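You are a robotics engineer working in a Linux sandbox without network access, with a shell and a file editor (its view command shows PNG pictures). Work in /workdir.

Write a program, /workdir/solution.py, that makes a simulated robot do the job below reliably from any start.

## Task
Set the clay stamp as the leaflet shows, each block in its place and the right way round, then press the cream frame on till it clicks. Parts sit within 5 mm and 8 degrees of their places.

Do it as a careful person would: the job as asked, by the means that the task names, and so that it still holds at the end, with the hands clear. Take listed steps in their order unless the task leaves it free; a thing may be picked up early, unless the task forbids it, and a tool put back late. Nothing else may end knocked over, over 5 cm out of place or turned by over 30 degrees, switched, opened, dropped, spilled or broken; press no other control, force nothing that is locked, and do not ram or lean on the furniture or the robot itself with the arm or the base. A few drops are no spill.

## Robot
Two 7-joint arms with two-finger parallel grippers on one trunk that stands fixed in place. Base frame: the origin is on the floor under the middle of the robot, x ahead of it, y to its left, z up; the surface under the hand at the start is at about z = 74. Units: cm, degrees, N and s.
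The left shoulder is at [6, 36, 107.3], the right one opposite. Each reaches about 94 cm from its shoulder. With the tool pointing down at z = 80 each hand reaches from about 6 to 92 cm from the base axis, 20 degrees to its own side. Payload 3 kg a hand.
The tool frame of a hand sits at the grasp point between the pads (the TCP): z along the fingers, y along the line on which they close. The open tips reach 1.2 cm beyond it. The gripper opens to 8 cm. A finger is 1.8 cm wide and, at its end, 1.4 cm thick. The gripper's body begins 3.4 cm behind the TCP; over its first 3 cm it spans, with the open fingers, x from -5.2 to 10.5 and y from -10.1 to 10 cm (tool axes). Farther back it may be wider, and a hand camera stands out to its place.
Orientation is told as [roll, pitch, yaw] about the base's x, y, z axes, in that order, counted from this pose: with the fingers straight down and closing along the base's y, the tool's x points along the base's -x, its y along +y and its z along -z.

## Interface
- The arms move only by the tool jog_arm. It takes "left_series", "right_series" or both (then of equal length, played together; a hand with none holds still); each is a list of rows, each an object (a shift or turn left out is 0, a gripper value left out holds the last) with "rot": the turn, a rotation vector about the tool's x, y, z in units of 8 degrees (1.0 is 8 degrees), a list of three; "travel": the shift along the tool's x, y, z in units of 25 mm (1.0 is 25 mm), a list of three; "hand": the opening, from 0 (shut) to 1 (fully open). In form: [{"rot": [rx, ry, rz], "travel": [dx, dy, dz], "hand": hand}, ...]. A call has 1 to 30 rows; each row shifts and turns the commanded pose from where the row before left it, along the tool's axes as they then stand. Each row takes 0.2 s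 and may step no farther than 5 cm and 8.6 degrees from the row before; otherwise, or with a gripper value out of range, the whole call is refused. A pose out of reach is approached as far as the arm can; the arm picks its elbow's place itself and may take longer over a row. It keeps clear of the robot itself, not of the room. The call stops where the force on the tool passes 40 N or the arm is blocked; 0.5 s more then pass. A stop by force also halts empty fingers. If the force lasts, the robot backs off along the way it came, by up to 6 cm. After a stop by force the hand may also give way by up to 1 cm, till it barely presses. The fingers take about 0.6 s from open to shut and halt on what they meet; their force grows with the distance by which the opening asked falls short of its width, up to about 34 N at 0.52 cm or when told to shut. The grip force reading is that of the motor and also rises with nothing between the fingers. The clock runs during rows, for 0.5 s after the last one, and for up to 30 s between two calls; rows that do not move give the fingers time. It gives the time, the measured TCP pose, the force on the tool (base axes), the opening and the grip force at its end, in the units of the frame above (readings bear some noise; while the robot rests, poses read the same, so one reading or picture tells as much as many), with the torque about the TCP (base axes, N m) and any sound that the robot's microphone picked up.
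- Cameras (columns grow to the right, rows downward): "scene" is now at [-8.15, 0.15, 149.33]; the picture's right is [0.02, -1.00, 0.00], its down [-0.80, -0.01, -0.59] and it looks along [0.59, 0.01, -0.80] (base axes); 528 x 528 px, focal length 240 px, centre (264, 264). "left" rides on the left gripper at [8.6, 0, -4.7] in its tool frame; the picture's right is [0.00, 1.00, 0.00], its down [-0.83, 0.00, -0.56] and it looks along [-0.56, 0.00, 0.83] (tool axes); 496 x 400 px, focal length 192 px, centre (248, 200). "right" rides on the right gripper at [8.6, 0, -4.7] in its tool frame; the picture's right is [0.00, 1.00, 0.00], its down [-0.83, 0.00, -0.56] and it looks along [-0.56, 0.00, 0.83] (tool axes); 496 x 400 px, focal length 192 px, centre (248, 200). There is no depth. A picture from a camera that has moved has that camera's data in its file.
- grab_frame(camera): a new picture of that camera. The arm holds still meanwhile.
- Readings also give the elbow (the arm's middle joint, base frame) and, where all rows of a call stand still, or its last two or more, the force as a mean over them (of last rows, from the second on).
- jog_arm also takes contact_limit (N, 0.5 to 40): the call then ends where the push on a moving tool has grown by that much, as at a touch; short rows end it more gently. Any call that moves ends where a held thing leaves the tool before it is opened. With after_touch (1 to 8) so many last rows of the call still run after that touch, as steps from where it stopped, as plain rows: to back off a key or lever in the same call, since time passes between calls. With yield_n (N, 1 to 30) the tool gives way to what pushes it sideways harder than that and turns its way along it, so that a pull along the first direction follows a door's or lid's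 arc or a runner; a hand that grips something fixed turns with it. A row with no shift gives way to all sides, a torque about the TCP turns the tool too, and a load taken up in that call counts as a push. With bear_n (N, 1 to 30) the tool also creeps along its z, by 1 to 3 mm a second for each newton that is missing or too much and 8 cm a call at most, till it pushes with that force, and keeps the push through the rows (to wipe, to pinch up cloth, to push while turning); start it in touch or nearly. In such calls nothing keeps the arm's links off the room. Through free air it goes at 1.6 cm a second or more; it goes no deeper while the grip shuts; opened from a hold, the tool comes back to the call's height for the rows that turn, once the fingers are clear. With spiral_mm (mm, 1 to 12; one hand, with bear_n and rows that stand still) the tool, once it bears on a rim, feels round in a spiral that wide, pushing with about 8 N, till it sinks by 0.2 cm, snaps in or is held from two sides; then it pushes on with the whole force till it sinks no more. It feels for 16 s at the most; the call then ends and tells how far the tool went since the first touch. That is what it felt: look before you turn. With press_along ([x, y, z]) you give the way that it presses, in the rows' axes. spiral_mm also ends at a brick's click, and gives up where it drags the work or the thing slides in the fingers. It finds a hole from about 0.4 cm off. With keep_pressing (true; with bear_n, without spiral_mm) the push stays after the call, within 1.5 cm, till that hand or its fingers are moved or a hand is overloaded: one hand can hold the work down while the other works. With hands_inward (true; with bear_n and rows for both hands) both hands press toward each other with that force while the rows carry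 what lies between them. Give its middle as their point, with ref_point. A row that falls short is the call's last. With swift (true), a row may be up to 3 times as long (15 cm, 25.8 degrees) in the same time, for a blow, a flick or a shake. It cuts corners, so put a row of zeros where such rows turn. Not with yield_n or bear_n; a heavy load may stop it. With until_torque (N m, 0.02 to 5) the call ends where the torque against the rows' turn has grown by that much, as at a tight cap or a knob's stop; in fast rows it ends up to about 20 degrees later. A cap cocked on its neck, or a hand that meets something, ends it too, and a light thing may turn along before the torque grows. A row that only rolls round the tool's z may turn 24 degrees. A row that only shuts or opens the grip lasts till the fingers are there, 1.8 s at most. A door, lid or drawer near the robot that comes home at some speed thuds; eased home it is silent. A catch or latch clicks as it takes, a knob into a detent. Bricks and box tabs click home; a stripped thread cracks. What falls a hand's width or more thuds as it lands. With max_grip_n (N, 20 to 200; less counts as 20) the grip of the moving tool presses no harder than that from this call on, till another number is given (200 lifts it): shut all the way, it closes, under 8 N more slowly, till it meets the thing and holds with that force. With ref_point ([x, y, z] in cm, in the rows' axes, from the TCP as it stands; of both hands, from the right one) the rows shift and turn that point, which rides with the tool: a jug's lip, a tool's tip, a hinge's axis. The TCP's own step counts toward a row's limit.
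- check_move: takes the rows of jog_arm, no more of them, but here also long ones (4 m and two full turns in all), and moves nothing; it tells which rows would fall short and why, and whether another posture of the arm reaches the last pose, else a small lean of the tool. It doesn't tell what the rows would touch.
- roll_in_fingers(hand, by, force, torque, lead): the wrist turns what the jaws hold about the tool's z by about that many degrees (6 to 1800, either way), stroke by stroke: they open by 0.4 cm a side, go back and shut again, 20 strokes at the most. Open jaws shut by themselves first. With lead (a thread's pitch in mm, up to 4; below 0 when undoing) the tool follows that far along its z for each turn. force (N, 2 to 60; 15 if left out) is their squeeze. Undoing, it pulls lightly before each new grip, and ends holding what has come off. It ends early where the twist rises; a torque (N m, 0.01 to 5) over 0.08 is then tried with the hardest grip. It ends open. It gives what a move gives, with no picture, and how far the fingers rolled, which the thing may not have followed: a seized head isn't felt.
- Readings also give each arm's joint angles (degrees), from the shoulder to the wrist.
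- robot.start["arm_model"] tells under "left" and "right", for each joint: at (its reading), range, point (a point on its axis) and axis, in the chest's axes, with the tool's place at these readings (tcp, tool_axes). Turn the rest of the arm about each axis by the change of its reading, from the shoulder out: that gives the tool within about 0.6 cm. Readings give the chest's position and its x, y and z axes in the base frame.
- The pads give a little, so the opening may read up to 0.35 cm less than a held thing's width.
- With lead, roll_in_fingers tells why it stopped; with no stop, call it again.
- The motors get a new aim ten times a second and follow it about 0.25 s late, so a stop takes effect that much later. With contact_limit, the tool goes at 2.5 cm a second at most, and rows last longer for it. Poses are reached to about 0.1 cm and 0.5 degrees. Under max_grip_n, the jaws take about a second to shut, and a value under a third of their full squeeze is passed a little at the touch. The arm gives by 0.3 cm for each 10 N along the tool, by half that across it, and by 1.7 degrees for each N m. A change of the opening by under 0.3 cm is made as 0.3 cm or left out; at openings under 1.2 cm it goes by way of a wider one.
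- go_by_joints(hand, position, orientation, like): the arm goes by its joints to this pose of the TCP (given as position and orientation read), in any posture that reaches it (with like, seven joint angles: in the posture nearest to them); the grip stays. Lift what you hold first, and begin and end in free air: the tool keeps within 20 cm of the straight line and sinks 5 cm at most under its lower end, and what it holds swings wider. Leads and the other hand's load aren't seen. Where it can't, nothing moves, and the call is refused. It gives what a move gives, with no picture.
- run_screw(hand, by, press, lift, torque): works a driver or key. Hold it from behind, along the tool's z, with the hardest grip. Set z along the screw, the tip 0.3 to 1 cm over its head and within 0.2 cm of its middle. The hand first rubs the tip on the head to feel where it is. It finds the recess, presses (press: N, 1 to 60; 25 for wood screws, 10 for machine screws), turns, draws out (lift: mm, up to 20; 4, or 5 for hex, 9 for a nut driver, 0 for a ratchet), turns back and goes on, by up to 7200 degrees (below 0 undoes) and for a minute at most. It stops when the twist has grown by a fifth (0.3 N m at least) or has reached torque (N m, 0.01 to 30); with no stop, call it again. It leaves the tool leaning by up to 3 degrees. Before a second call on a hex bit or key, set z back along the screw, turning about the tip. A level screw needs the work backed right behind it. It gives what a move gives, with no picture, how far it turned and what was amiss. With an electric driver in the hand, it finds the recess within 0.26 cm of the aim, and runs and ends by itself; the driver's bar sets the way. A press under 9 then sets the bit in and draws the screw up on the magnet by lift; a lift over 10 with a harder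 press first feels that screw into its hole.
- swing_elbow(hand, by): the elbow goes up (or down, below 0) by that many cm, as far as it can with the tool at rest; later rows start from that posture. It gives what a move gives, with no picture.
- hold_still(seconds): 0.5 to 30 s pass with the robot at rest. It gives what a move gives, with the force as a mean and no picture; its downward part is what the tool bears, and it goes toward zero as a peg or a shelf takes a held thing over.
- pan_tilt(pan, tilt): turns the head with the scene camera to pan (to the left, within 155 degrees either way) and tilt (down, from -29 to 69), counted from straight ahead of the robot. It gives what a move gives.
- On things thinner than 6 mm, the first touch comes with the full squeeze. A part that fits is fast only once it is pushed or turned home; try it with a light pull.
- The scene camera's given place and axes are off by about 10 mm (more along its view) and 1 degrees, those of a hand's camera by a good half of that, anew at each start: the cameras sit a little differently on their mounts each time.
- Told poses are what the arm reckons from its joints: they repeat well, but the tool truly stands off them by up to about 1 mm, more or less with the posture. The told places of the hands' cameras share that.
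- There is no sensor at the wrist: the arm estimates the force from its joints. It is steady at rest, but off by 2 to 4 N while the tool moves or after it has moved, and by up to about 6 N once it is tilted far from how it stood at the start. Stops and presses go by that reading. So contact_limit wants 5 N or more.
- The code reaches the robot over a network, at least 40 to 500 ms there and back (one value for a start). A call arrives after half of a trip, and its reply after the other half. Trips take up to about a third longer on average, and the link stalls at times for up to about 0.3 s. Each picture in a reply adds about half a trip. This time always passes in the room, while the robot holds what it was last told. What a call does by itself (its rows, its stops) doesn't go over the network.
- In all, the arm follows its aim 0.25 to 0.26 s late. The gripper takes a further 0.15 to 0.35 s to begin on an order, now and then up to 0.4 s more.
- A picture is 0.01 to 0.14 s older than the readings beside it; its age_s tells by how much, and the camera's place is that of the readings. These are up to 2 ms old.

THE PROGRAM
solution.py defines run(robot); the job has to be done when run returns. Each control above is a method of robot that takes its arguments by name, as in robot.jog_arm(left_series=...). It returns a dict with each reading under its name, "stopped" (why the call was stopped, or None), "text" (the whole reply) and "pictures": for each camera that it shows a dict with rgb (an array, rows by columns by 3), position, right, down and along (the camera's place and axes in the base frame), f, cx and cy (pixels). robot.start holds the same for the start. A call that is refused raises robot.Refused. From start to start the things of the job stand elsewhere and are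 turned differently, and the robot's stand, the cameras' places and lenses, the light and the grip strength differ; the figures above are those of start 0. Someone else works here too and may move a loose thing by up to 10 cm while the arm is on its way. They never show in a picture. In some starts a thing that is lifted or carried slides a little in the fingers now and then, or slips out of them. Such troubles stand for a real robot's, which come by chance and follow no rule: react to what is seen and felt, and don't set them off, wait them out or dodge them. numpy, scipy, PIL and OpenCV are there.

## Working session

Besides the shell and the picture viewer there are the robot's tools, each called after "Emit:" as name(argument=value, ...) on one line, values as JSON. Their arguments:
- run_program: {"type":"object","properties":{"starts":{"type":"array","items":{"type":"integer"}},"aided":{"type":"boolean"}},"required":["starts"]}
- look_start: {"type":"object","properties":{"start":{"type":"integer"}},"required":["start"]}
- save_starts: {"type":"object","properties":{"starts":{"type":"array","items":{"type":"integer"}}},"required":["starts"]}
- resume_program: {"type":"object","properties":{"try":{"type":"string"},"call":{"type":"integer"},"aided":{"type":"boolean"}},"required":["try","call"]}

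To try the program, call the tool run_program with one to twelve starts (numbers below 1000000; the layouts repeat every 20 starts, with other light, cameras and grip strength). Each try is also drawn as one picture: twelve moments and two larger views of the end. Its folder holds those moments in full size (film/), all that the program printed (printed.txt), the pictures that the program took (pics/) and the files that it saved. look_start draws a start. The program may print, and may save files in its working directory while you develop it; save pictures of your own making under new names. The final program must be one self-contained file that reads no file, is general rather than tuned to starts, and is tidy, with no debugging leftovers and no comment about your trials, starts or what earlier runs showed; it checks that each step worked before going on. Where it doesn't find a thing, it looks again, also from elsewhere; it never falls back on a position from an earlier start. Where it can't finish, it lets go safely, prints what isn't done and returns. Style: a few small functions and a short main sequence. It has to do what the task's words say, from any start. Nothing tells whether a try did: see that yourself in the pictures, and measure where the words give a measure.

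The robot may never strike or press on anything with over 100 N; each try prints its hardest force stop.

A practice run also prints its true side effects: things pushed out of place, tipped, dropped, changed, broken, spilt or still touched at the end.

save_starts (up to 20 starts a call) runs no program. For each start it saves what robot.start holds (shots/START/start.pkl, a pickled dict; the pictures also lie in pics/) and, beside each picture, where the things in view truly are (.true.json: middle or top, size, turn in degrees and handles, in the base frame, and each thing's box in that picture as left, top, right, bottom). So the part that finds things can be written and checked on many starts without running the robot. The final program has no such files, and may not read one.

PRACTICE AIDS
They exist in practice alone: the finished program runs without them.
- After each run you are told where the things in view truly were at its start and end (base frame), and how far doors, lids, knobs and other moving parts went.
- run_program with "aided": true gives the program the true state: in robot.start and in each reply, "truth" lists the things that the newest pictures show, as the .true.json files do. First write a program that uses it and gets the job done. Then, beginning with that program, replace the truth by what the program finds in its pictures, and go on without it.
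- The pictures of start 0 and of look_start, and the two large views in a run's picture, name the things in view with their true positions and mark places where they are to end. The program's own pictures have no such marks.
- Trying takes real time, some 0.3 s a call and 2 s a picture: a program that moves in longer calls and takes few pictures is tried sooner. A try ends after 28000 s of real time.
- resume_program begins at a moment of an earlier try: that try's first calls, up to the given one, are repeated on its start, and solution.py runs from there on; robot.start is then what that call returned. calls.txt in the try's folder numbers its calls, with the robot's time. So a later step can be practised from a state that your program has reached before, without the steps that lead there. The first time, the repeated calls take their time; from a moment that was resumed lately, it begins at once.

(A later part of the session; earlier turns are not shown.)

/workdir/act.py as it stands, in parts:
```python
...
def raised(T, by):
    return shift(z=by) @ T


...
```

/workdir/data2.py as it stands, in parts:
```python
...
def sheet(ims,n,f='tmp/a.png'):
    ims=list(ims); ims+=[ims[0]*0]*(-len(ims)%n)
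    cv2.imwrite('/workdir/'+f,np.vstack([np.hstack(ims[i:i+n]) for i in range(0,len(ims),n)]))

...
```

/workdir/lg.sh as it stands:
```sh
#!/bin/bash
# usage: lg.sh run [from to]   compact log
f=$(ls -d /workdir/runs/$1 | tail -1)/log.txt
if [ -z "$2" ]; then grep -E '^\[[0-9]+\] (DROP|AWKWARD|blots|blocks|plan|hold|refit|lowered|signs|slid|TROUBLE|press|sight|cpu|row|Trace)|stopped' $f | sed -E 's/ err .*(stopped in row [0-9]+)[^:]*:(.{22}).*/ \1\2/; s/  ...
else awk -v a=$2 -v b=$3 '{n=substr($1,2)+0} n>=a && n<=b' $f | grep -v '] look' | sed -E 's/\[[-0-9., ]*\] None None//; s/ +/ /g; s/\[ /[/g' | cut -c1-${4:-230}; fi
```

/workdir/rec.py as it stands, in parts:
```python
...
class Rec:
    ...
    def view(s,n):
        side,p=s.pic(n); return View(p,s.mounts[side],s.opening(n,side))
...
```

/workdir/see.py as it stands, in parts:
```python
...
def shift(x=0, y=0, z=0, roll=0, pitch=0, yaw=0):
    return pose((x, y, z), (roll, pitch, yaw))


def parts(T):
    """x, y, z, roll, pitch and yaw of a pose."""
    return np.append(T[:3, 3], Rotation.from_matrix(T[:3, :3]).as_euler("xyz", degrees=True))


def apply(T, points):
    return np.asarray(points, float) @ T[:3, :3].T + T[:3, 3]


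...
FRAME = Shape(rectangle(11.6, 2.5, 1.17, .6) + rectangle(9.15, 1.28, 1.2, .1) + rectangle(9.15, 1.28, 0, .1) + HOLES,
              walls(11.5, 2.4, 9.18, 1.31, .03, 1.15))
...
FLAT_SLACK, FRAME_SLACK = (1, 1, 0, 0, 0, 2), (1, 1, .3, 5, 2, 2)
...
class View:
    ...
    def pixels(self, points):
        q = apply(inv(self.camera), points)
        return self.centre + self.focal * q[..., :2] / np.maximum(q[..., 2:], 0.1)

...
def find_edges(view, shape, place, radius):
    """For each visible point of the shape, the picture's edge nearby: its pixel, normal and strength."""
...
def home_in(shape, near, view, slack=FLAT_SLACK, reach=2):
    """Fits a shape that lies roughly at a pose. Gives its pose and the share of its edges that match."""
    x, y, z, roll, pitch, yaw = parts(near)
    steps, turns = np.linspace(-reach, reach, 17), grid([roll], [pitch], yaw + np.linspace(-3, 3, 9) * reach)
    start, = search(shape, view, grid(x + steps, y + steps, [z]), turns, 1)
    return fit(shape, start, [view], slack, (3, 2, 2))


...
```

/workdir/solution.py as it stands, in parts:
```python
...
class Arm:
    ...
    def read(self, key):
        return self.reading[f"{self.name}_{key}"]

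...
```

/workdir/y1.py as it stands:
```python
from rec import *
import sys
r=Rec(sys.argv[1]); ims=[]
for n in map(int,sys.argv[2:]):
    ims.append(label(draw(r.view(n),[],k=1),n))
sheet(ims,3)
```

```bash
cd /workdir && for d in runs/030_*; do echo == $d; grep -h "TROUBLE\|AWKWARD\|DROP\|plan rough" $d/log.txt | cut -c1-120 | sed 's/stopped in row.*left the tool.*/slip/' | grep -v "test drop"; done
```

```text
== runs/030_start61
[36] DROP ('star', 0) lower_in [  57.71   -5.2    80.19    0.16   -0.17 -125.76]
[111] DROP ('E', 3) lower_in [  58.56   -5.76   80.2     0.07   -0.27 -126.12]
[140] plan rough E right [ -0.   -0.4   3.6   0.    0.  -90. ] [ 2.58 -2.26] [ 58.   -40.    74.     0.     0.    98.93]
[188] AWKWARD no hand can take the star
[192] plan rough star left [  0.     0.     1.55   0.     0.   -90.  ] [ 2.74 -6.77] [46.   36.   74.    0.    0.   52.4
[203] AWKWARD no hand can take the star
[207] plan rough star left [  0.     0.     1.55   0.     0.   180.  ] [-24.21 -36.54] [ 50.    36.    74.     0.     0.
[227] DROP ('star', 5) travel [ 49.28  35.94  80.41 -37.77   0.   -82.81]
[272] DROP ('O', 6) lower_in [  64.81    0.08   80.15    0.01   -0.03 -126.02]
[299] plan rough O right [  0.    0.    3.6   0.    0.  180. ] [-2.76 -0.22] [  50.    -40.     74.      0.      0.   -1
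[371] DROP ('I', 8) lower_in [  63.15   -3.09   77.27    0.      0.   -125.9 ]
[426] TROUBLE the frame is not where it was
== runs/030_start65
[36] DROP ('star', 0) lower_in [54.79  0.88 80.06  0.08  0.25 88.9 ]
[62] plan rough star right [0.  0.  3.6 0.  0.  0. ] [7.76 2.12] [46.  16.  74.   0.   0.  -1.3]
[139] DROP ('E', 3) travel [ 51.84 -13.09  80.16   0.     0.    56.39]
[225] DROP ('star', 5) travel [50.16 -2.32 80.15  0.    0.   95.76]
[267] TROUBLE slip
[300] DROP ('O', 6) travel [49.62  7.36 80.17  0.    0.   97.95]
[364] DROP ('I', 8) lower_in [57.56 -9.   77.27  0.    0.   89.29]
[394] plan rough I right [0.  0.  3.6 0.  0.  0. ] [-2.3   0.13] [ 46.  -40.   74.    0.    0.   88.7]
== runs/030_start67
[34] DROP ('star', 0) lower_in [  52.58   -3.33   80.16    0.01   -0.11 -167.92]
[62] plan rough star right [0.  0.  3.6 0.  0.  0. ] [7.8  0.22] [ 50.   -40.    74.     0.     0.   -32.63]
[68] TROUBLE slip
[151] DROP ('E', 3) lower_in [  57.95   -3.95   76.79    0.      0.   -167.66]
[204] TROUBLE slip
[227] AWKWARD no hand can take the A
[231] plan rough A left [0.   0.   1.55 0.   0.   0.  ] [-25.26 -25.52] [  70.     36.     74.      0.      0.   -137.64
[288] DROP ('star', 5) lower_in [  61.6     0.54   80.19   -0.04    0.02 -167.84]
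[312] AWKWARD no hand can take the star
[319] plan rough star right [  0.     0.     1.55   0.     0.   180.  ] [ -2.   -11.28] [  50.    -40.     74.      0.  
[366] DROP ('O', 6) travel [  55.83   11.88   80.17    0.      0.   -160.54]
[427] DROP ('I', 8) lower_in [  62.65   -3.15   77.27    0.      0.   -168.07]
== runs/030_start70
[36] DROP ('star', 0) lower_in [ 66.82   0.71  80.15   0.    -0.05 101.05]
[67] plan rough star right [0.  0.  3.6 0.  0.  0. ] [ 5.5 -0.1] [ 46.     4.    74.     0.     0.   100.67]
[89] TROUBLE the star left the fingers
[170] DROP ('E', 3) lower_in [ 65.55  -4.45  80.17   0.03  -0.14 100.7 ]
[283] DROP ('star', 5) lower_in [ 70.35 -14.1   76.79   0.     0.   100.61]
[335] DROP ('O', 6) lower_in [ 68.64 -12.55  80.16  -0.01   0.07 100.5 ]
[363] plan rough O right [0.  0.  3.6 0.  0.  0. ] [-5.45 -0.72] [ 66.   -40.    74.     0.     0.   145.43]
[430] DROP ('I', 8) lower_in [ 66.19  -9.79  80.2    0.11  -0.09 100.3 ]
[456] AWKWARD no hand can take the I
[460] plan rough I right [  0.     0.     1.55   0.     0.   -90.  ] [-2.53  6.76] [ 62.   -40.    74.     0.     0.    
== runs/030_start72
[34] DROP ('star', 0) lower_in [62.26 -5.95 80.15 -0.13 -0.08 12.08]
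[115] DROP ('E', 3) lower_in [63.68 -9.68 77.27  0.    0.   11.86]
[172] AWKWARD no hand can take the star
[176] plan rough star left [0.   0.   1.55 0.   0.   0.  ] [ 1.56 10.63] [46.   36.   74.    0.    0.   56.09]
[187] AWKWARD no hand can take the star
[191] plan rough star left [0.   0.   1.55 0.   0.   0.  ] [-5.7  48.51] [46.   32.   74.    0.    0.   12.63]
[227] DROP ('star', 5) lower_in [ 54.   -11.69  76.79   0.     0.    11.72]
[277] DROP ('O', 6) lower_in [55.18 -7.92 80.16 -0.01 -0.14 11.47]
[307] AWKWARD no hand can take the O
[311] plan rough O left [  0.     0.     1.55   0.     0.   180.  ] [-5.36 10.73] [ 46.    40.    74.     0.     0.   14
[372] DROP ('I', 8) lower_in [58.96 -9.72 80.15 -0.02  0.18 11.97]
[394] AWKWARD no hand can take the I
[398] plan rough I right [ 0.    0.    1.55  0.    0.   90.  ] [-2.81 -7.2 ] [46.   16.   74.    0.    0.   88.49]
== runs/030_start79
[31] DROP ('star', 0) travel [  39.76  -13.53   80.16    0.      0.   -166.94]
[126] DROP ('E', 3) lower_in [  41.18   -7.05   80.16    0.02   -0.28 -175.24]
[153] plan rough E right [  0.    0.    3.6   0.    0.  180. ] [2.42 0.06] [  46.    -36.     74.      0.      0.   -175
[216] DROP ('star', 5) lower_in [  46.85   -2.04   80.12    0.01   -0.29 -175.03]
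[250] plan rough star right [0.  0.  3.6 0.  0.  0. ] [-3.55 -2.6 ] [ 46.   -40.    74.     0.     0.   140.03]
[283] DROP ('O', 6) lower_in [  49.37   -6.89   80.15    0.02    0.06 -175.45]
[308] plan rough O right [0.  0.  3.6 0.  0.  0. ] [-5.76  2.57] [  46.    -40.     74.      0.      0.   -174.94]
[355] DROP ('I', 8) lower_in [  45.66   -4.72   77.27    0.      0.   -175.55]
[383] plan rough I right [0.  0.  3.6 0.  0.  0. ] [-2.28  0.11] [46.  20.  74.   0.   0.   4.5]
```

```bash
cd /workdir && ./lg.sh 030_start61 420 460 150 | grep -v "locate\|move"; python y1.py 030_start61 426
```

```text
[420] lowered 0 [0.05 -0. 0.01 -0.1 -0.09 0.09]
[421] fingers 3.35 0.10 
[424] refit bed [0.06 -0.16 0. 0. 0. -0.23] 0.59
[424] row star 0.83 0.84 0.05 True
[424] row O 0.70 0.70 0.05 True
[424] row V 0.87 0.33 0.05 True
[424] row I 0.91 0.91 0.10 True
[424] row T 0.87 0.60 0.25 True
[424] row A 0.86 0.39 0.15 True
[424] row E 0.73 0.42 0.05 True
[424] row R 0.83 0.52 0.10 True
[424] row C 0.86 0.58 0.10 True
[424] row star 0.86 0.86 0.15 True
[424] plan frame right [1.5 0. 1.35 0. 0. 180. ] direct
[426] sight frame [77.56 -8.85 74.94 1.24 1.51 85. ] 0.45
[426] TROUBLE the frame is not where it was
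[445] leaflet [87.68 -15.44 74. 0. 0. -100.72] 1.00
[445] frame [77.52 -9.29 75.46 -0.96 0.9 84.2 ]
[447] refit bed [-0. 0.24 0. 0. 0. -0.01] 0.72
[447] row star 0.93 0.93 0.05 True
[447] row O 0.71 0.71 0.00 True
[447] row V 0.95 0.46 0.00 True
[447] row I 0.97 0.96 0.00 True
[447] row T 0.94 0.59 0.20 True
[447] row A 0.95 0.37 0.10 True
[447] row E 0.82 0.40 0.00 True
[447] row R 0.83 0.61 0.00 True
[447] row C 0.85 0.55 0.05 True
[447] row star 0.88 0.88 0.05 True
[447] blocks
[449] refit bed [-0.04 -0. 0. 0. 0. 0.07] 0.71
[449] row star 0.93 0.93 0.05 True
[449] row O 0.71 0.71 0.00 True
[449] row V 0.95 0.45 0.00 True
[449] row I 0.95 0.95 0.05 True
[449] row T 0.94 0.58 0.20 True
[449] row A 0.95 0.37 0.10 True
[449] row E 0.81 0.41 0.05 True
[449] row R 0.83 0.58 0.05 True
[449] row C 0.86 0.54 0.05 True
[449] row star 0.87 0.86 0.10 True
[449] plan frame right [1.5 0. 1.35 0. 0. 180. ] direct
[451] sight frame [77.62 -8.92 75.49 -0.63 1.12 84.99] 0.56
[451] plan frame right [1.5 0. 1.35 0. 0. 180. ] direct
[454] fingers 4.94 29.50 
[457] hold frame [-0.08 -0.01 -0.13 -0.11 0.58 -0.14] 0.59
[457] signs [[0.46, 0.78, 0.85, 0.88, 0.74, 0.83, 0.87, 0.85, 0.39], [0.0, -0.05, -0.1, -0.05, 0.1, 0.05, 0.0, 0.0, 0.6], [-0.15, -0.1, -0.05, 0.05, -
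[457] refit by signs 0.04 -0.06 -0.16
[459] lowered 0 [0.02 -0.03 0.27 0.39 -0.02 0.08]
[460] press True 77.69
```

View /workdir/tmp/a.png

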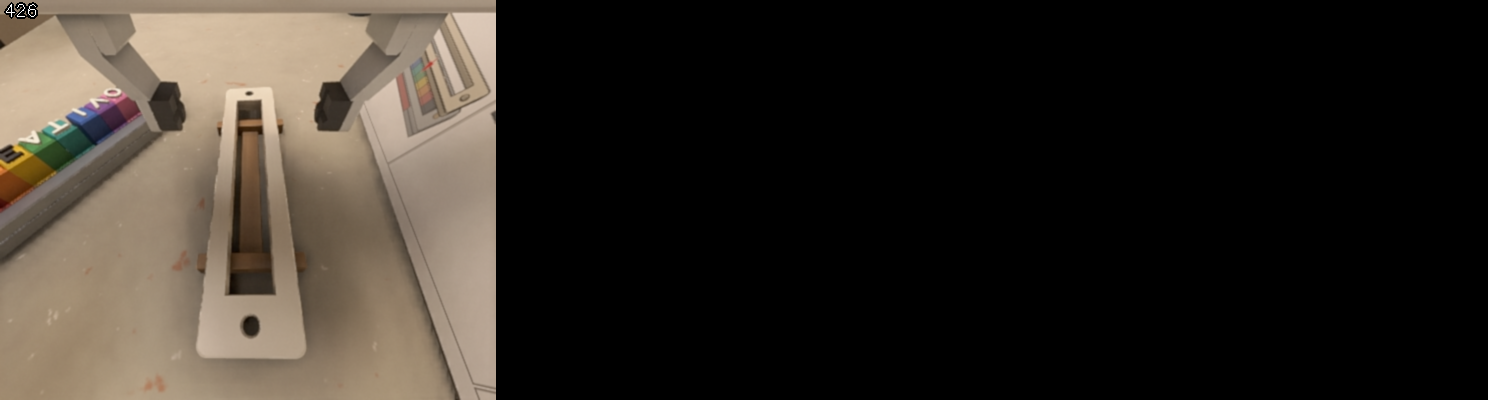

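```bash
cd /workdir && grep -h "\] frame\|mount" runs/030_start61/log.txt | cut -c1-150; grep -h "sight frame" runs/02[6-9]_*/log.txt runs/030*/log.txt | awk '{print $NF}' | sort -n | head -12 | tr '\n' ' '; cat > a6.py <<'E'
from rec import *
r=Rec('030_start61')
for n in (426,451):
    v=r.view(n); near=shift(*[a for i,a,k in r.at('frame') if i<n][-1][1])
    print(n,parts(near).round(2))
    res=[]
    for z in (-.6,-.3,0,.3,.6):
        p,s=home_in(FRAME,shift(z=z)@near,v,FRAME_SLACK,1); print(z,parts(p).round(2),round(s,2)); res.append((s,p))
    p,s=home_in(FRAME,shift(77.5,-8.8,75.2,yaw=85),v,FRAME_SLACK,1); print('true',parts(p).round(2),round(s,2))
    if n==426:
        ims=[]
        for b in (res[2][1],p):
            im=cv2.resize(v.rgb[...,::-1],None,fx=3,fy=3,interpolation=cv2.INTER_CUBIC).clip(0,255).astype(np.uint8)
            seen,at,nr,st=find_edges(v,FRAME,b,2)
            for p,q,s in zip(v.pixels(apply(b,FRAME.points[seen])),at,st):
                cv2.circle(im,tuple(int(x) for x in (p+.5)*3),2,(0,255,0) if s*np.exp(-norm(p-q)**2)>.4 else (0,0,255),-1)
            ims.append(np.ascontiguousarray(im[::-1,::-1][220:1120,540:960]))
        sheet(ims,2)
E
python a6.py
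```

```text
[9] mount [-0.08  0.06 -0.05  0.    0.   -0.  ] [ 0.42  0.55  1.52 -0.09 -0.19  0.01] 0.85
[18] mount [-0.01 -0.07  0.    0.    0.   -0.  ] [ 0.09 -0.22 -0.54  0.12  0.06 -0.08] 0.95
[18] frame [77.73 -9.28 75.25 -1.04 -0.6  85.69]
[54] frame [77.78 -9.26 75.22 -1.34 -0.68 85.9 ]
[132] frame [77.74 -9.25 75.24 -1.27 -0.42 85.5 ]
[245] frame [77.74 -9.28 75.23 -0.68 -0.66 85.7 ]
[292] frame [77.76 -9.27 75.23 -1.33 -0.61 85.67]
[395] frame [77.81 -8.94 74.7   2.48  0.67 85.02]
[445] frame [77.52 -9.29 75.46 -0.96  0.9  84.2 ]
0.45 0.55 0.56 0.56 0.56 0.61 0.61 0.62 0.62 0.62 0.65 0.65 426 [77.81 -8.94 74.7   2.48  0.67 85.02]
-0.6 [77.46 -8.85 74.06  7.41 -0.82 84.64] 0.42
-0.3 [77.53 -8.83 74.55  6.5   2.1  85.11] 0.38
0 [77.56 -8.85 74.94  1.24  1.51 85.  ] 0.45
0.3 [77.58 -8.89 75.16 -1.61  1.69 84.72] 0.56
0.6 [77.59 -8.87 75.3  -2.42  0.72 84.77] 0.64
true [77.59 -8.84 75.3  -1.52  0.15 84.76] 0.62
451 [77.52 -9.29 75.46 -0.96  0.9  84.2 ]
-0.6 [77.6  -8.96 75.01  0.94  0.97 84.77] 0.53
-0.3 [77.59 -8.94 75.16 -0.14 -0.09 84.92] 0.6
0 [77.62 -8.92 75.49 -0.63  1.12 84.99] 0.56
0.3 [77.65 -8.91 75.67  0.58  0.26 84.8 ] 0.48
0.6 [77.66 -8.89 75.84  1.55 -0.58 84.71] 0.44
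true [77.59 -8.93 75.2  -0.15 -0.44 84.91] 0.62
```

View /workdir/tmp/a.png

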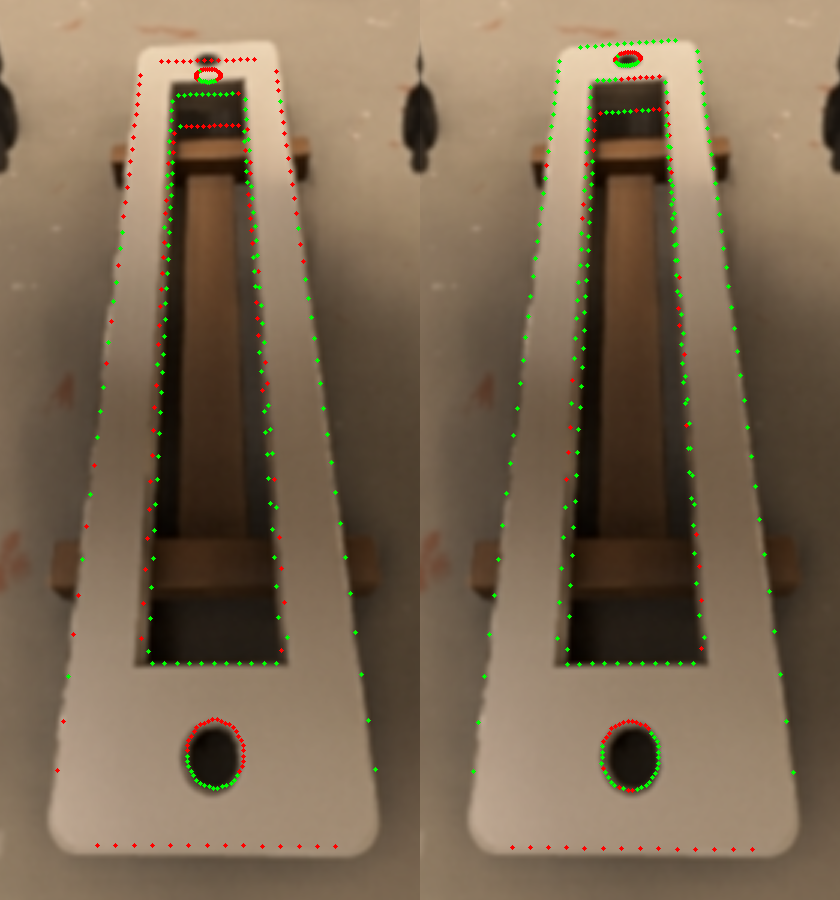

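```bash
cd /workdir && cat > a7.py <<'E'
from rec import *
import glob,os
from multiprocessing import Pool
def one(d):
    r=Rec(os.path.basename(d)); out=[]; prev=None
    for i,a,k in r.notes:
        if a[0]=='frame': prev=shift(*a[1])
        if a[0]=='sight frame':
            v=r.view(i)
            near=prev
            fits=[home_in(FRAME,raised(near,z),v,FRAME_SLACK,1) for z in (0,.3,-.3,.6,-.6)]
            b=max(fits,key=lambda t:t[1])
            out.append((os.path.basename(d),i,np.append(parts(fits[0][0])[2:5],fits[0][1]),np.append(parts(b[0])[2:5],b[1]))); prev=shift(*a[1])
    return out
if __name__=='__main__':
    with Pool(2) as p: al=[x for o in p.map(one,sorted(glob.glob('runs/02[6-8]_*')+glob.glob('runs/030*'))) for x in o]
    for j in (2,3):
        e=np.array([x[j] for x in al if abs(x[3][0]-75.2)<.6])-(75.2,0,0,0); print(len(e),'rms',np.sqrt((e**2).mean(0)).round(2),'max',abs(e).max(0).round(2),'min share',e[:,3].min().round(2))
    for x in al:
        if abs(x[2][0]-x[3][0])>.15 or abs(x[3][0]-75.2)>.25: print(x[:2],x[2].round(2),x[3].round(2))
E
python a7.py
```

```text
56 rms [0.11 6.   1.01 0.67] max [ 0.29 20.85  3.2   0.84] min share 0.04
56 rms [0.21 5.87 0.93 0.68] max [ 0.59 20.63  3.45  0.84] min share 0.05
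('026_start102', 214) [75.11 12.16 -2.91  0.61] [74.61  9.74 -2.74  0.73]
('026_start102', 224) [75.14 12.51 -2.98  0.03] [74.5  11.01 -3.04  0.05]
('026_start107', 184) [75.13 -1.25  0.31  0.23] [75.68 -4.81 -0.09  0.27]
('026_start111', 262) [75.03 20.85  0.51  0.69] [74.65 16.38 -0.96  0.71]
('026_start111', 272) [75.06 20.26  0.47  0.04] [74.75 20.63  0.22  0.05]
('026_start112', 218) [75.14 -2.83 -0.05  0.25] [75.34 -2.87 -0.61  0.26]
('026_start116', 178) [75.28 -0.94  0.46  0.19] [75.55 -0.97 -0.57  0.22]
('027_start128', 187) [75.21  0.93  0.42  0.14] [75.82 -1.83  0.49  0.2 ]
('027_start138', 187) [75.04 -0.51  1.43  0.56] [75.22 -0.17  0.2   0.59]
('028_start142', 214) [75.01 12.44 -3.2   0.72] [75.18 15.14 -2.13  0.77]
('028_start142', 224) [74.99 12.49 -2.87  0.04] [75.65 12.87 -3.45  0.06]
('028_start147', 184) [75.16 -1.25 -0.61  0.27] [75.43  2.36 -0.02  0.32]
('028_start151', 170) [74.51 16.79  1.44  0.72] [74.47 16.64  1.58  0.72]
('028_start151', 180) [74.57 15.41  1.63  0.04] [73.89 16.3   1.23  0.05]
('028_start152', 184) [75.21  0.38  0.06  0.31] [75.49  0.6   0.23  0.32]
('028_start156', 188) [74.85  4.02 -0.27  0.2 ] [74.44 -0.71 -1.02  0.22]
('030_start61', 426) [74.94  1.24  1.51  0.45] [75.3  -2.42  0.72  0.64]
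('030_start61', 451) [75.49 -0.63  1.12  0.56] [75.16 -0.14 -0.09  0.6 ]
('030_start67', 487) [75.33  0.11  1.44  0.66] [75.12 -0.95  0.53  0.77]
('030_start67', 497) [75.3  -1.32  1.23  0.2 ] [75.67 -0.67  1.5   0.23]
('030_start72', 465) [75.32 -0.91  1.02  0.19] [75.78  1.86  1.37  0.23]
```

```bash
cd /workdir && for s in 2 11; do python - <<E
import json,glob
for f in sorted(glob.glob('shots/$s/pics/*scene*.true.json')):
    d=json.load(open(f)); d=d if isinstance(d,list) else d.get('things',d)
    for t in d:
        if 'frame' in str(t.get('name','')): print($s,t)
E
done; ./lg.sh 026_start102 210 228 150 | grep -v locate; grep -h "\] frame" runs/026_start102/log.txt runs/028_start142/log.txt runs/026_start111/log.txt runs/028_start151/log.txt
```

```text
2 {'name': 'keeper frame', 'centre': [71.3, -3.8, 75.7], 'size': [23.2, 5.0, 1.2], 'yaw': 98.0, 'tilt': 13, 'foot_top_z': [74.0, 77.4], 'box': [252, 232, 308, 242]}
2 {'name': 'frame rest', 'centre': [68.0, -1.0, 74.6], 'size': [15.0, 6.8, 1.2], 'yaw': -90.0, 'tilt': 0, 'foot_top_z': [74.0, 75.2], 'box': [255, 242, 291, 251]}
11 {'name': 'keeper frame', 'centre': [62.9, -9.3, 75.3], 'size': [23.2, 5.0, 1.2], 'yaw': 104.0, 'tilt': 18, 'foot_top_z': [74.0, 76.7], 'box': [267, 223, 315, 236]}
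11 {'name': 'frame rest', 'centre': [59.2, -9.4, 74.6], 'size': [15.0, 6.8, 1.2], 'yaw': -68.0, 'tilt': 0, 'foot_top_z': [74.0, 75.2], 'box': [275, 227, 308, 246]}
[210] move left [45.46 2.71 84. 0. 0. -29.19] err [0.11 0.04 0. 0.3 0. 0.31] F [1.0, -1.5, -1.3] 7.96 
[211] refit bed [0.1 0.14 0. 0. 0. -0.26] 0.66
[211] row star 0.88 0.87 0.05 0.05 True
[211] row O 0.72 0.71 -0.05 0.00 True
[211] row V 0.87 0.39 -0.05 0.05 True
[211] row I 0.91 0.91 -0.05 0.10 True
[211] row T 0.88 0.58 0.00 0.05 True
[211] row A 0.88 0.33 0.00 0.00 True
[211] row E 0.78 0.44 -0.10 0.10 True
[211] row R 0.83 0.55 -0.05 0.00 True
[211] row C 0.87 0.58 -0.10 0.05 True
[211] row star 0.88 0.88 -0.05 0.00 True
[211] plan frame right [-1.5 1.89 1.35 0. 0. 0. ] [62. -12. 74. 0. 0. 98.12]
[212] move left [40. 42. 100. -0. 0. -0.] err [0.11 -0.09 -0.26 -0.1 -0.3 -0. ] F [0.3, 0.5, 1.2] 7.96 
[213] move right [69.88 -5.48 82.96 11.92 -2.01 97.69] err [-0.17 0.1 0.02 -0.48 0.13 -0.08] F [0.2, 0.4, 1.6] 2.44 
[214] sight frame [71.14 -3.72 75.11 12.16 -2.91 98.12] 0.61
[214] plan frame right [-1.5 1.89 1.35 0. 0. 0. ] [62. -12. 74. 0. 0. 98.75]
[215] move right [70.72 -5.59 80.85 12.16 -2.91 98.12] err [0.12 0.01 0.04 0.37 0.16 0.26] F [0.5, 1.8, 2.0] 2.44 
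[216] move right [69.82 -5.51 76.75 12.16 -2.91 98.12] err [0.16 -0.03 0.09 0.37 0.16 0.26] F [-0.9, -0.2, 1.0] 2.44 
[217] fingers 1.16 38.30 
[218] move right [69.82 -5.51 82.95 12.16 -2.91 98.12] err [0.12 0.06 0.12 0.38 0.14 0.36] F [0.2, 0.7, -0.5] 1.16 
[219] move right [60.36 -13.77 81.55 0. 0. 98.75] err [0.08 0.1 0.15 0.1 0.2 0.15] F [0.8, 0.8, -0.9] 1.16 
[220] move right [60.36 -13.77 75.4 0. 0. 98.75] err [0.16 0.04 0.05 0.2 0.1 0.15] F [0.4, 0.7, 0.5] 1.16 
[221] fingers 2.16 0.10 
[222] move right [60.36 -13.77 81.6 0. 0. 98.75] err [0.13 0.08 0.08 0.2 0. 0.15] F [0.5, 1.2, 0.5] 2.16 
[222] plan frame right [-1.5 0. 1.35 0. 0. 0. ] direct
[223] move right [62.23 -13.48 81.55 0. 0. 98.75] err [0.13 0.1 0.09 0.1 0.1 0.25] F [-0.4, 0.7, 0.2] 7.00 
[224] sight frame [61.93 -11.99 73.98 -0.13 -0.19 98.87] 0.70
[224] plan frame right [-1.5 0. 1.35 0. 0. 0. ] direct
[225] move right [62.15 -13.49 79.53 -0.13 -0.19 98.87] err [0.05 -0.08 -0.01 -0.03 0.29 -0.23] F [0.2, 0.1, 2.0] 7.00 
[226] move right [62.16 -13.48 75.33 -0.13 -0.19 98.87] err [0.07 -0.13 0.03 -0.03 0.29 -0.13] F [-0.1, 0.7, 1.7] 7.00 
[227] fingers 4.92 38.00 
[228] move right [62.16 -13.48 81.53 -0.13 -0.19 98.87] err [0.05 0.02 -0. 0.17 0.29 -0.13] F [-0.5, 0.5, -0.3] 4.92 
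[20] frame [71.28 -3.71 75.02 12.11 -2.44 97.99]
[100] frame [71.23 -3.72 75.1  11.92 -2.01 97.69]
[18] frame [71.22 -3.81 75.   12.87 -2.84 97.96]
[132] frame [71.22 -3.8  75.02 12.64 -2.81 97.91]
[18] frame [ 62.69  -9.44  74.93  17.43   0.07 103.95]
[49] frame [ 62.71  -9.46  74.9   17.53  -0.09 104.07]
[126] frame [ 62.69  -9.45  74.93  17.21   0.24 103.9 ]
[184] frame [ 62.72  -9.46  74.9   17.28  -0.08 104.11]
[18] frame [ 62.65  -9.22  74.6   17.17   0.67 103.64]
```

```bash
cd /workdir && python build.py final && for f in see act job; do cp $f.py tmp/${f}_030.py; done; grep -n "note\|# dev\|print\|open(\|truth\|pickle\|__import__" solution.py; awk 'length>120' solution.py | wc -l; python -m pyflakes solution.py 2>/dev/null; python - <<'E'
import ast,re
src=open('/workdir/solution.py').read(); t=ast.parse(src)
names=[n.name for n in ast.walk(t) if isinstance(n,(ast.FunctionDef,ast.ClassDef))]+[x.id for n in t.body if isinstance(n,ast.Assign) for tg in n.targets for x in ast.walk(tg) if isinstance(x,ast.Name)]
print('unused:',[n for n in names if len(re.findall(r'\b'+n+r'\b',src))<2])
print(sorted(((n.end_lineno-n.lineno+1,n.name) for n in ast.walk(t) if isinstance(n,ast.FunctionDef)),reverse=True)[:8])
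E
grep -n "^$" solution.py | awk -F: 'NR>2 && $1==p+1 && p==pp+1 {print "3 blank at",$1} {pp=p;p=$1}'; grep -n -B3 "^# -----" solution.py | head -70
```

```text
1137 lines final
964:    """Looks at what the hand holds and notes how it sits in the fingers."""
1130:            print("Looking afresh:", trouble)
1133:        print("Not done:", ", ".join([*missing, "the frame pressed on till it clicks"]))
0
unused: ['run']
[(21, 'plan'), (21, 'fit'), (20, 'held_block'), (19, 'search'), (19, 'find_edges'), (17, 'sight'), (17, 'set_block'), (16, 'take_roughly')]
20-TABLE = 74.0
21-
22-
23:# ---------------------------------------------------------------- poses (4 x 4; cm and degrees)
--
49-    return np.array(list(itertools.product(*axes)), float)
50-
51-
52:# ---------------------------------------------------------------- shapes of the parts
--
123-TOP = box(.82, 1.14, 2.8, 2.8)
124-
125-
126:# ---------------------------------------------------------------- pictures
--
186-    return cv2.remap(image, spots, None, cv2.INTER_LINEAR).reshape(*uv.shape[:-1], -1)
187-
188-
189:# ---------------------------------------------------------------- finding things by their edges
--
308-    return bed if red == (side < 0) else bed @ shift(yaw=180)
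309-
310-
311:# ---------------------------------------------------------------- finding blocks by colour and outline
--
443-    return match, xs[i + 16], ys[j + 22]
444-
445-
446:# ---------------------------------------------------------------- the arms
--
575-        return view
576-
577-
578:# ---------------------------------------------------------------- what is known of the table
--
781-    return [place for support, place in found if support > least]
782-
783-
784:# ---------------------------------------------------------------- choosing a grip
--
873-    raise Awkward(f"no hand can take the {thing.name}")
874-
875-
876:# ---------------------------------------------------------------- handling the parts
```

Emit:
run_program(starts=[200,221,242,263,284,305,326,347,368,389])

```text
start 200: the program ran to its end; ended at 418 s after 226 calls; force stops 0; side effects: none; picture: runs/031_start200/film.png
truly, at the start (base frame, cm): steel stamp bed middle [50.1, -12.9, 75.6], turned -161.0 degrees; star block middle [61.3, 2.9, 75.6], turned -64.0 degrees; letter block middle [74.5, -45.3, 75.6], turned -86.0 degrees; letter block middle [67.9, 0.0, 75.6], turned -34.0 degrees; letter block middle [69.7, -40.0, 75.6], turned 155.0 degrees; letter block middle [84.3, 10.0, 75.6], turned 55.0 degrees; letter block middle [68.1, -24.9, 75.6], turned -99.0 degrees; letter block middle [57.3, -1.2, 75.6], turned -79.0 degrees; letter block middle [75.4, -24.4, 75.6], turned 175.0 degrees; letter block middle [66.8, 25.8, 75.6], turned 10.0 degrees; star block middle [50.9, -28.1, 75.6], turned 94.0 degrees; keeper frame middle [77.6, -6.4, 75.8], turned 80.0 degrees; frame rest middle [77.3, -5.6, 74.6], turned -92.0 degrees
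truly, at the end (base frame, cm): steel stamp bed middle [50.1, -12.9, 75.6], turned -161.0 degrees; star block middle [42.4, -15.6, 76.8], turned -161.0 degrees; letter block middle [44.1, -15.0, 76.8], turned -161.0 degrees; letter block middle [45.8, -14.5, 76.8], turned -161.0 degrees; letter block middle [47.4, -13.8, 76.8], turned -161.0 degrees; letter block middle [49.1, -13.3, 76.8], turned -161.0 degrees; letter block middle [51.0, -12.7, 76.8], turned -161.0 degrees; letter block middle [52.8, -12.0, 76.8], turned -161.0 degrees; letter block middle [54.5, -11.4, 76.8], turned -161.0 degrees; letter block middle [56.2, -10.9, 76.8], turned 19.0 degrees; star block middle [57.8, -10.3, 76.8], turned 19.0 degrees; keeper frame middle [50.1, -12.9, 76.7], turned -161.0 degrees
Looking afresh: the frame has shifted in the fingers

start 221: the program ran to its end; ended at 588 s after 263 calls; force stops 0; side effects: none; picture: runs/031_start221/film.png
truly, at the start (base frame, cm): steel stamp bed middle [61.7, -4.9, 75.6], turned -126.0 degrees; star block middle [71.6, 12.3, 75.6], turned 40.0 degrees; letter block middle [68.5, -27.0, 75.6], turned -135.0 degrees; letter block middle [57.1, 14.7, 75.6], turned -123.0 degrees; letter block middle [71.6, -38.0, 75.6], turned 0.0 degrees; letter block middle [87.5, 11.8, 75.6], turned 23.0 degrees; letter block middle [63.0, -25.0, 75.6], turned -101.0 degrees; letter block middle [57.1, 8.9, 75.6], turned -87.0 degrees; letter block middle [68.6, -19.3, 75.6], turned 77.0 degrees; letter block middle [71.8, 28.9, 75.6], turned -117.0 degrees; star block middle [50.9, -29.9, 75.6], turned 106.0 degrees; keeper frame middle [77.5, -8.8, 75.8], turned -95.0 degrees; frame rest middle [77.5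, -8.8, 74.6], turned -95.0 degrees; stamp leaflet middle [96.7, -17.4, 87.3], turned -101.0 degrees
truly, at the end (base frame, cm): steel stamp bed middle [61.7, -4.9, 75.6], turned -125.0 degrees; star block middle [57.0, -11.5, 76.8], turned -126.0 degrees; letter block middle [58.0, -10.1, 76.8], turned -126.0 degrees; letter block middle [59.0, -8.7, 76.8], turned -126.0 degrees; letter block middle [60.0, -7.2, 76.8], turned -125.0 degrees; letter block middle [61.1, -5.8, 76.8], turned -125.0 degrees; letter block middle [62.3, -4.1, 76.8], turned -126.0 degrees; letter block middle [63.4, -2.6, 76.8], turned -126.0 degrees; letter block middle [64.4, -1.1, 76.8], turned -126.0 degrees; letter block middle [65.4, 0.3, 76.8], turned 54.0 degrees; star block middle [66.4, 1.7, 76.8], turned 54.0 degrees; keeper frame middle [61.7, -4.9, 76.7], turned -125.0 degrees
Looking afresh: stopped in row 5 (right hand): the held thing left the tool; the commanded pose is now the measured one

start 242: the program ran to its end; ended at 370 s after 202 calls; force stops 0; side effects: none; picture: runs/031_start242/film.png
truly, at the start (base frame, cm): steel stamp bed middle [40.9, 5.3, 75.6], turned 60.0 degrees; star block middle [52.9, 30.4, 75.6], turned -90.0 degrees; letter block middle [47.0, -32.4, 75.6], turned -94.0 degrees; letter block middle [43.9, 21.6, 75.6], turned 100.0 degrees; letter block middle [78.7, -26.4, 75.6], turned 92.0 degrees; letter block middle [45.6, 29.7, 75.6], turned -47.0 degrees; letter block middle [41.4, -10.2, 75.6], turned -131.0 degrees; letter block middle [66.7, 13.7, 75.6], turned -70.0 degrees; letter block middle [62.0, -28.4, 75.6], turned 157.0 degrees; letter block middle [53.6, 37.9, 75.6], turned -55.0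 degrees; star block middle [41.9, -30.9, 75.6], turned 168.0 degrees; keeper frame middle [71.3, -3.8, 75.7], turned 98.0 degrees; frame rest middle [68.0, -1.0, 74.6], turned -90.0 degrees; stamp leaflet middle [89.0, 2.6, 87.3], turned -90.0 degrees
truly, at the end (base frame, cm): steel stamp bed middle [40.9, 5.3, 75.6], turned 60.0 degrees; star block middle [44.9, 12.3, 76.8], turned -120.0 degrees; letter block middle [44.1, 10.7, 76.8], turned 60.0 degrees; letter block middle [43.2, 9.2, 76.8], turned 60.0 degrees; letter block middle [42.3, 7.7, 76.8], turned 60.0 degrees; letter block middle [41.4, 6.1, 76.8], turned 60.0 degrees; letter block middle [40.4, 4.4, 76.8], turned 59.0 degrees; letter block middle [39.5, 2.8, 76.8], turned -120.0 degrees; letter block middle [38.6, 1.3, 76.8], turned 60.0 degrees; letter block middle [37.7, -0.2, 76.8], turned -120.0 degrees; star block middle [36.9, -1.8, 76.8], turned -120.0 degrees; keeper frame middle [40.9, 5.3, 76.7], turned 60.0 degrees; spacer tube middle [51.5, -80.8, 81.5], turned -90.0 degrees

start 263: the program ran to its end; ended at 394 s after 194 calls; force stops 0; side effects: none; picture: runs/031_start263/film.png
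truly, at the start (base frame, cm): steel stamp bed middle [60.7, -5.7, 75.6], turned -161.0 degrees; star block middle [68.3, 15.3, 75.6], turned 33.0 degrees; letter block middle [66.6, -33.7, 75.6], turned -3.0 degrees; letter block middle [60.0, 13.7, 75.6], turned 58.0 degrees; letter block middle [77.8, -32.1, 75.6], turned -90.0 degrees; letter block middle [82.4, 26.9, 75.6], turned 49.0 degrees; letter block middle [71.2, -16.8, 75.6], turned -77.0 degrees; letter block middle [76.5, 11.6, 75.6], turned 95.0 degrees; letter block middle [72.3, -27.3, 75.6], turned 176.0 degrees; letter block middle [66.6, 30.6, 75.6], turned -100.0 degrees; star block middle [53.6, -26.6, 75.6], turned -113.0 degrees; keeper frame middle [77.7, -3.3, 75.8], turned -91.0 degrees
truly, at the end (base frame, cm): steel stamp bed middle [60.7, -5.7, 75.6], turned -161.0 degrees; star block middle [53.0, -8.3, 76.8], turned 18.0 degrees; letter block middle [54.6, -7.7, 76.8], turned -162.0 degrees; letter block middle [56.3, -7.1, 76.8], turned -162.0 degrees; letter block middle [58.0, -6.6, 76.8], turned -162.0 degrees; letter block middle [59.6, -6.0, 76.8], turned -162.0 degrees; letter block middle [61.7, -5.4, 76.8], turned -161.0 degrees; letter block middle [63.4, -4.8, 76.8], turned 19.0 degrees; letter block middle [65.0, -4.2, 76.8], turned -161.0 degrees; letter block middle [66.7, -3.7, 76.8], turned -161.0 degrees; star block middle [68.4, -3.1, 76.8], turned -161.0 degrees; keeper frame middle [60.7, -5.7, 76.7], turned -162.0 degrees

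start 284: the program ran to its end; ended at 361 s after 191 calls; force stops 0; side effects: none; picture: runs/031_start284/film.png
truly, at the start (base frame, cm): steel stamp bed middle [40.1, 12.2, 75.6], turned -154.0 degrees; star block middle [63.3, 31.9, 75.6], turned 131.0 degrees; letter block middle [53.3, -9.7, 75.6], turned -147.0 degrees; letter block middle [44.9, 32.6, 75.6], turned 99.0 degrees; letter block middle [75.2, -10.1, 75.6], turned -55.0 degrees; letter block middle [53.4, 36.7, 75.6], turned -55.0 degrees; letter block middle [73.3, 2.2, 75.6], turned -132.0 degrees; letter block middle [52.2, 25.5, 75.6], turned -176.0 degrees; letter block middle [63.0, -15.7, 75.6], turned 162.0 degrees; letter block middle [47.9, 37.4, 75.6], turned 136.0 degrees; star block middle [67.9, -21.2, 75.6], turned 87.0 degrees; keeper frame middle [67.0, 15.8, 75.8], turned -92.0 degrees; frame rest middle [67.0, 15.8, 74.6], turned -92.0 degrees
truly, at the end (base frame, cm): steel stamp bed middle [40.1, 12.2, 75.6], turned -154.0 degrees; star block middle [47.5, 15.7, 76.8], turned 26.0 degrees; letter block middle [34.5, 9.4, 76.8], turned -154.0 degrees; letter block middle [36.0, 10.1, 76.8], turned -154.0 degrees; letter block middle [37.6, 10.9, 76.8], turned -154.0 degrees; letter block middle [39.2, 11.7, 76.8], turned -154.0 degrees; letter block middle [41.0, 12.6, 76.8], turned -154.0 degrees; letter block middle [42.7, 13.4, 76.8], turned -154.0 degrees; letter block middle [44.3, 14.2, 76.8], turned -154.0 degrees; letter block middle [45.9, 15.0, 76.8], turned 26.0 degrees; star block middle [32.9, 8.6, 76.8], turned -154.0 degrees; keeper frame middle [40.1, 12.2, 76.7], turned -154.0 degrees; spacer tube middle [56.5, -70.8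, 81.5], turned -90.0 degrees; spacer tube middle [66.5, -70.8, 81.5], turned -90.0 degrees

start 305: the program ran to its end; ended at 433 s after 218 calls; force stops 0; side effects: none; picture: runs/031_start305/film.png
truly, at the start (base frame, cm): steel stamp bed middle [57.5, -6.7, 75.6], turned 89.0 degrees; star block middle [64.0, 22.3, 75.6], turned -34.0 degrees; letter block middle [67.0, -36.0, 75.6], turned -137.0 degrees; letter block middle [60.4, 16.2, 75.6], turned -5.0 degrees; letter block middle [57.4, -29.7, 75.6], turned -87.0 degrees; letter block middle [76.0, 21.6, 75.6], turned 77.0 degrees; letter block middle [48.8, -12.5, 75.6], turned -87.0 degrees; letter block middle [49.5, 0.6, 75.6], turned 23.0 degrees; letter block middle [52.4, -22.3, 75.6], turned 149.0 degrees; letter block middle [47.7, 31.8, 75.6], turned -62.0 degrees; star block middle [47.1, -32.7, 75.6], turned -156.0 degrees; keeper frame middle [72.0, -6.2, 75.8], turned -82.0 degrees; frame rest middle [72.0, -6.2, 74.6], turned -82.0 degrees; bud vase middle [94.5, 34.0, 80.0], turned -90.0 degrees; clay candle seat middle [69.7, 60.2, 76.1], turned -90.0 degrees; small clay petal middle [62.8, 62.8, 77.5], turned -90.0 degrees
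truly, at the end (base frame, cm): steel stamp bed middle [57.5, -6.7, 75.6], turned 89.0 degrees; star block middle [57.7, 1.4, 76.8], turned -91.0 degrees; letter block middle [57.7, -0.4, 76.8], turned 89.0 degrees; letter block middle [57.6, -2.1, 76.8], turned 89.0 degrees; letter block middle [57.6, -3.9, 76.8], turned 89.0 degrees; letter block middle [57.6, -5.6, 76.8], turned 89.0 degrees; letter block middle [57.5, -7.4, 76.8], turned 89.0 degrees; letter block middle [57.5, -9.5, 76.8], turned 89.0 degrees; letter block middle [57.4, -11.3, 76.8], turned 89.0 degrees; letter block middle [57.4, -13.1, 76.8], turned -91.0 degrees; star block middle [57.3, -14.8, 76.8], turned -91.0 degrees; keeper frame middle [57.5, -6.7, 76.7], turned -91.0 degrees; small clay petal middle [62.8, 62.8, 77.5], turned -90.0 degrees

start 326: the program ran to its end; ended at 539 s after 278 calls; force stops 0; side effects: none; picture: runs/031_start326/film.png
truly, at the start (base frame, cm): steel stamp bed middle [50.5, -8.9, 75.6], turned 72.0 degrees; star block middle [72.5, 7.7, 75.6], turned 54.0 degrees; letter block middle [47.5, -41.5, 75.6], turned -54.0 degrees; letter block middle [55.3, 13.0, 75.6], turned 32.0 degrees; letter block middle [68.6, -41.1, 75.6], turned -117.0 degrees; letter block middle [78.2, 11.8, 75.6], turned 122.0 degrees; letter block middle [61.2, -19.3, 75.6], turned -161.0 degrees; letter block middle [68.8, 2.7, 75.6], turned -101.0 degrees; letter block middle [68.3, -34.8, 75.6], turned -149.0 degrees; letter block middle [75.6, 26.6, 75.6], turned 178.0 degrees; star block middle [59.8, -34.6, 75.6], turned -137.0 degrees; keeper frame middle [74.4, -18.2, 75.8], turned -93.0 degrees; frame rest middle [73.2, -17.1, 74.6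], turned -64.0 degrees; stamp leaflet middle [96.3, -15.6, 87.3], turned -87.0 degrees; small clay petal middle [67.8, 57.8, 77.5], turned -90.0 degrees; clay candle seat middle [74.7, 55.2, 76.1], turned -90.0 degrees
truly, at the end (base frame, cm): steel stamp bed middle [50.5, -8.9, 75.6], turned 72.0 degrees; star block middle [53.1, -1.2, 76.8], turned 71.0 degrees; letter block middle [52.6, -2.9, 76.8], turned 72.0 degrees; letter block middle [52.0, -4.5, 76.8], turned 72.0 degrees; letter block middle [51.5, -6.2, 76.8], turned 72.0 degrees; letter block middle [50.9, -7.9, 76.8], turned 72.0 degrees; letter block middle [50.3, -9.6, 76.8], turned 71.0 degrees; letter block middle [49.7, -11.6, 76.8], turned -108.0 degrees; letter block middle [49.1, -13.3, 76.8], turned 72.0 degrees; letter block middle [48.5, -15.0, 76.8], turned 71.0 degrees; star block middle [48.0, -16.7, 76.8], turned -109.0 degrees; keeper frame middle [50.5, -8.9, 76.7], turned -108.0 degrees; clay candle seat middle [74.7, 55.2, 76.1], turned -90.0 degrees
Looking afresh: stopped in row 4 (right hand): the held thing left the tool; the commanded pose is now the measured one
Looking afresh: stopped in row 6 (right hand): the held thing left the tool; the commanded pose is now the measured one

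start 347: the program ran to its end; ended at 411 s after 223 calls; force stops 0; side effects: none; picture: runs/031_start347/film.png
truly, at the start (base frame, cm): steel stamp bed middle [60.4, -3.5, 75.6], turned -168.0 degrees; star block middle [73.0, 20.3, 75.6], turned 141.0 degrees; letter block middle [66.8, -40.8, 75.6], turned -33.0 degrees; letter block middle [72.5, 6.9, 75.6], turned 161.0 degrees; letter block middle [67.9, -29.8, 75.6], turned 59.0 degrees; letter block middle [79.5, 29.2, 75.6], turned 88.0 degrees; letter block middle [58.9, -20.3, 75.6], turned -118.0 degrees; letter block middle [64.2, 10.7, 75.6], turned -5.0 degrees; letter block middle [73.0, -15.2, 75.6], turned -151.0 degrees; letter block middle [55.4, 24.9, 75.6], turned -150.0 degrees; star block middle [47.8, -20.4, 75.6], turned -15.0 degrees; keeper frame middle [79.8, 4.6, 75.8], turned -97.0 degrees; frame rest middle [79.8, 4.6, 74.6], turned -97.0 degrees
truly, at the end (base frame, cm): steel stamp bed middle [60.4, -3.5, 75.6], turned -168.0 degrees; star block middle [52.5, -5.2, 76.8], turned -168.0 degrees; letter block middle [54.2, -4.8, 76.8], turned -168.0 degrees; letter block middle [55.9, -4.4, 76.8], turned -168.0 degrees; letter block middle [57.6, -4.0, 76.8], turned -168.0 degrees; letter block middle [59.4, -3.7, 76.8], turned -168.0 degrees; letter block middle [61.4, -3.2, 76.8], turned -168.0 degrees; letter block middle [63.2, -2.8, 76.8], turned 12.0 degrees; letter block middle [64.9, -2.4, 76.8], turned -168.0 degrees; letter block middle [66.6, -2.1, 76.8], turned -168.0 degrees; star block middle [68.3, -1.7, 76.8], turned 12.0 degrees; keeper frame middle [60.4, -3.5, 76.7], turned -168.0 degrees
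Looking afresh: stopped in row 10 (left hand): the held thing left the tool; the commanded pose is now the measured one

start 368: the program ran to its end; ended at 437 s after 200 calls; force stops 0; side effects: none; picture: runs/031_start368/film.png
truly, at the start (base frame, cm): steel stamp bed middle [57.3, -8.9, 75.6], turned 11.0 degrees; star block middle [73.8, 13.9, 75.6], turned -77.0 degrees; letter block middle [61.3, -29.4, 75.6], turned -162.0 degrees; letter block middle [65.5, 28.2, 75.6], turned -27.0 degrees; letter block middle [72.0, -28.5, 75.6], turned -64.0 degrees; letter block middle [75.8, 23.6, 75.6], turned 81.0 degrees; letter block middle [65.7, -24.2, 75.6], turned -122.0 degrees; letter block middle [56.9, 11.8, 75.6], turned -174.0 degrees; letter block middle [59.4, -23.9, 75.6], turned -175.0 degrees; letter block middle [70.6, 35.6, 75.6], turned 163.0 degrees; star block middle [60.7, -18.7, 75.6], turned 72.0 degrees; keeper frame middle [81.3, -2.6, 75.8], turned -94.0 degrees; frame rest middle [81.3, -2.6, 74.6], turned -94.0 degrees
truly, at the end (base frame, cm): steel stamp bed middle [57.3, -8.9, 75.6], turned 11.0 degrees; star block middle [49.3, -10.5, 76.8], turned -169.0 degrees; letter block middle [63.5, -7.6, 76.8], turned 11.0 degrees; letter block middle [61.8, -8.0, 76.8], turned 11.0 degrees; letter block middle [60.1, -8.3, 76.8], turned 11.0 degrees; letter block middle [58.3, -8.7, 76.8], turned 11.0 degrees; letter block middle [56.3, -9.1, 76.8], turned 11.0 degrees; letter block middle [54.5, -9.4, 76.8], turned -168.0 degrees; letter block middle [52.7, -9.8, 76.8], turned 11.0 degrees; letter block middle [51.0, -10.1, 76.8], turned -169.0 degrees; star block middle [65.3, -7.3, 76.8],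 turned 11.0 degrees; keeper frame middle [57.3, -8.9, 76.7], turned -169.0 degrees

start 389: the program ran to its end; ended at 591 s after 278 calls; force stops 0; side effects: none; picture: runs/031_start389/film.png
truly, at the start (base frame, cm): steel stamp bed middle [59.0, 0.8, 75.6], turned 105.0 degrees; star block middle [67.2, 18.6, 75.6], turned -177.0 degrees; letter block middle [47.2, -28.0, 75.6], turned 97.0 degrees; letter block middle [53.2, 25.8, 75.6], turned -37.0 degrees; letter block middle [70.5, -28.1, 75.6], turned -116.0 degrees; letter block middle [55.9, 35.8, 75.6], turned -69.0 degrees; letter block middle [47.9, -5.6, 75.6], turned 42.0 degrees; letter block middle [58.5, 19.4, 75.6], turned -178.0 degrees; letter block middle [67.9, -17.6, 75.6], turned 45.0 degrees; letter block middle [72.5, 42.4, 75.6], turned 17.0 degrees; star block middle [59.8, -22.5, 75.6], turned 162.0 degrees; keeper frame middle [71.9, -0.1, 75.8], turned -92.0 degrees; frame rest middle [71.9, -0.1, 74.6], turned -92.0 degrees; stamp leaflet middle [95.2, -6.5, 87.3], turned -84.0 degrees
truly, at the end (base frame, cm): steel stamp bed middle [59.0, 0.8, 75.6], turned 105.0 degrees; star block middle [57.0, 8.7, 76.8], turned 105.0 degrees; letter block middle [57.4, 7.0, 76.8], turned 105.0 degrees; letter block middle [57.9, 5.3, 76.8], turned 104.0 degrees; letter block middle [58.3, 3.6, 76.8], turned 104.0 degrees; letter block middle [58.8, 1.8, 76.8], turned 104.0 degrees; letter block middle [59.2, -0.1, 76.8], turned 105.0 degrees; letter block middle [59.7, -2.0, 76.8], turned 104.0 degrees; letter block middle [60.2, -3.7, 76.8], turned 104.0 degrees; letter block middle [60.6, -5.4, 76.8], turned -76.0 degrees; star block middle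 [61.1, -7.1, 76.8], turned 104.0 degrees; keeper frame middle [59.0, 0.8, 76.7], turned -75.0 degrees
Looking afresh: stopped in row 17 (left hand): the held thing left the tool; the commanded pose is now the measured one
Looking afresh: it found no way there; nothing moved
```

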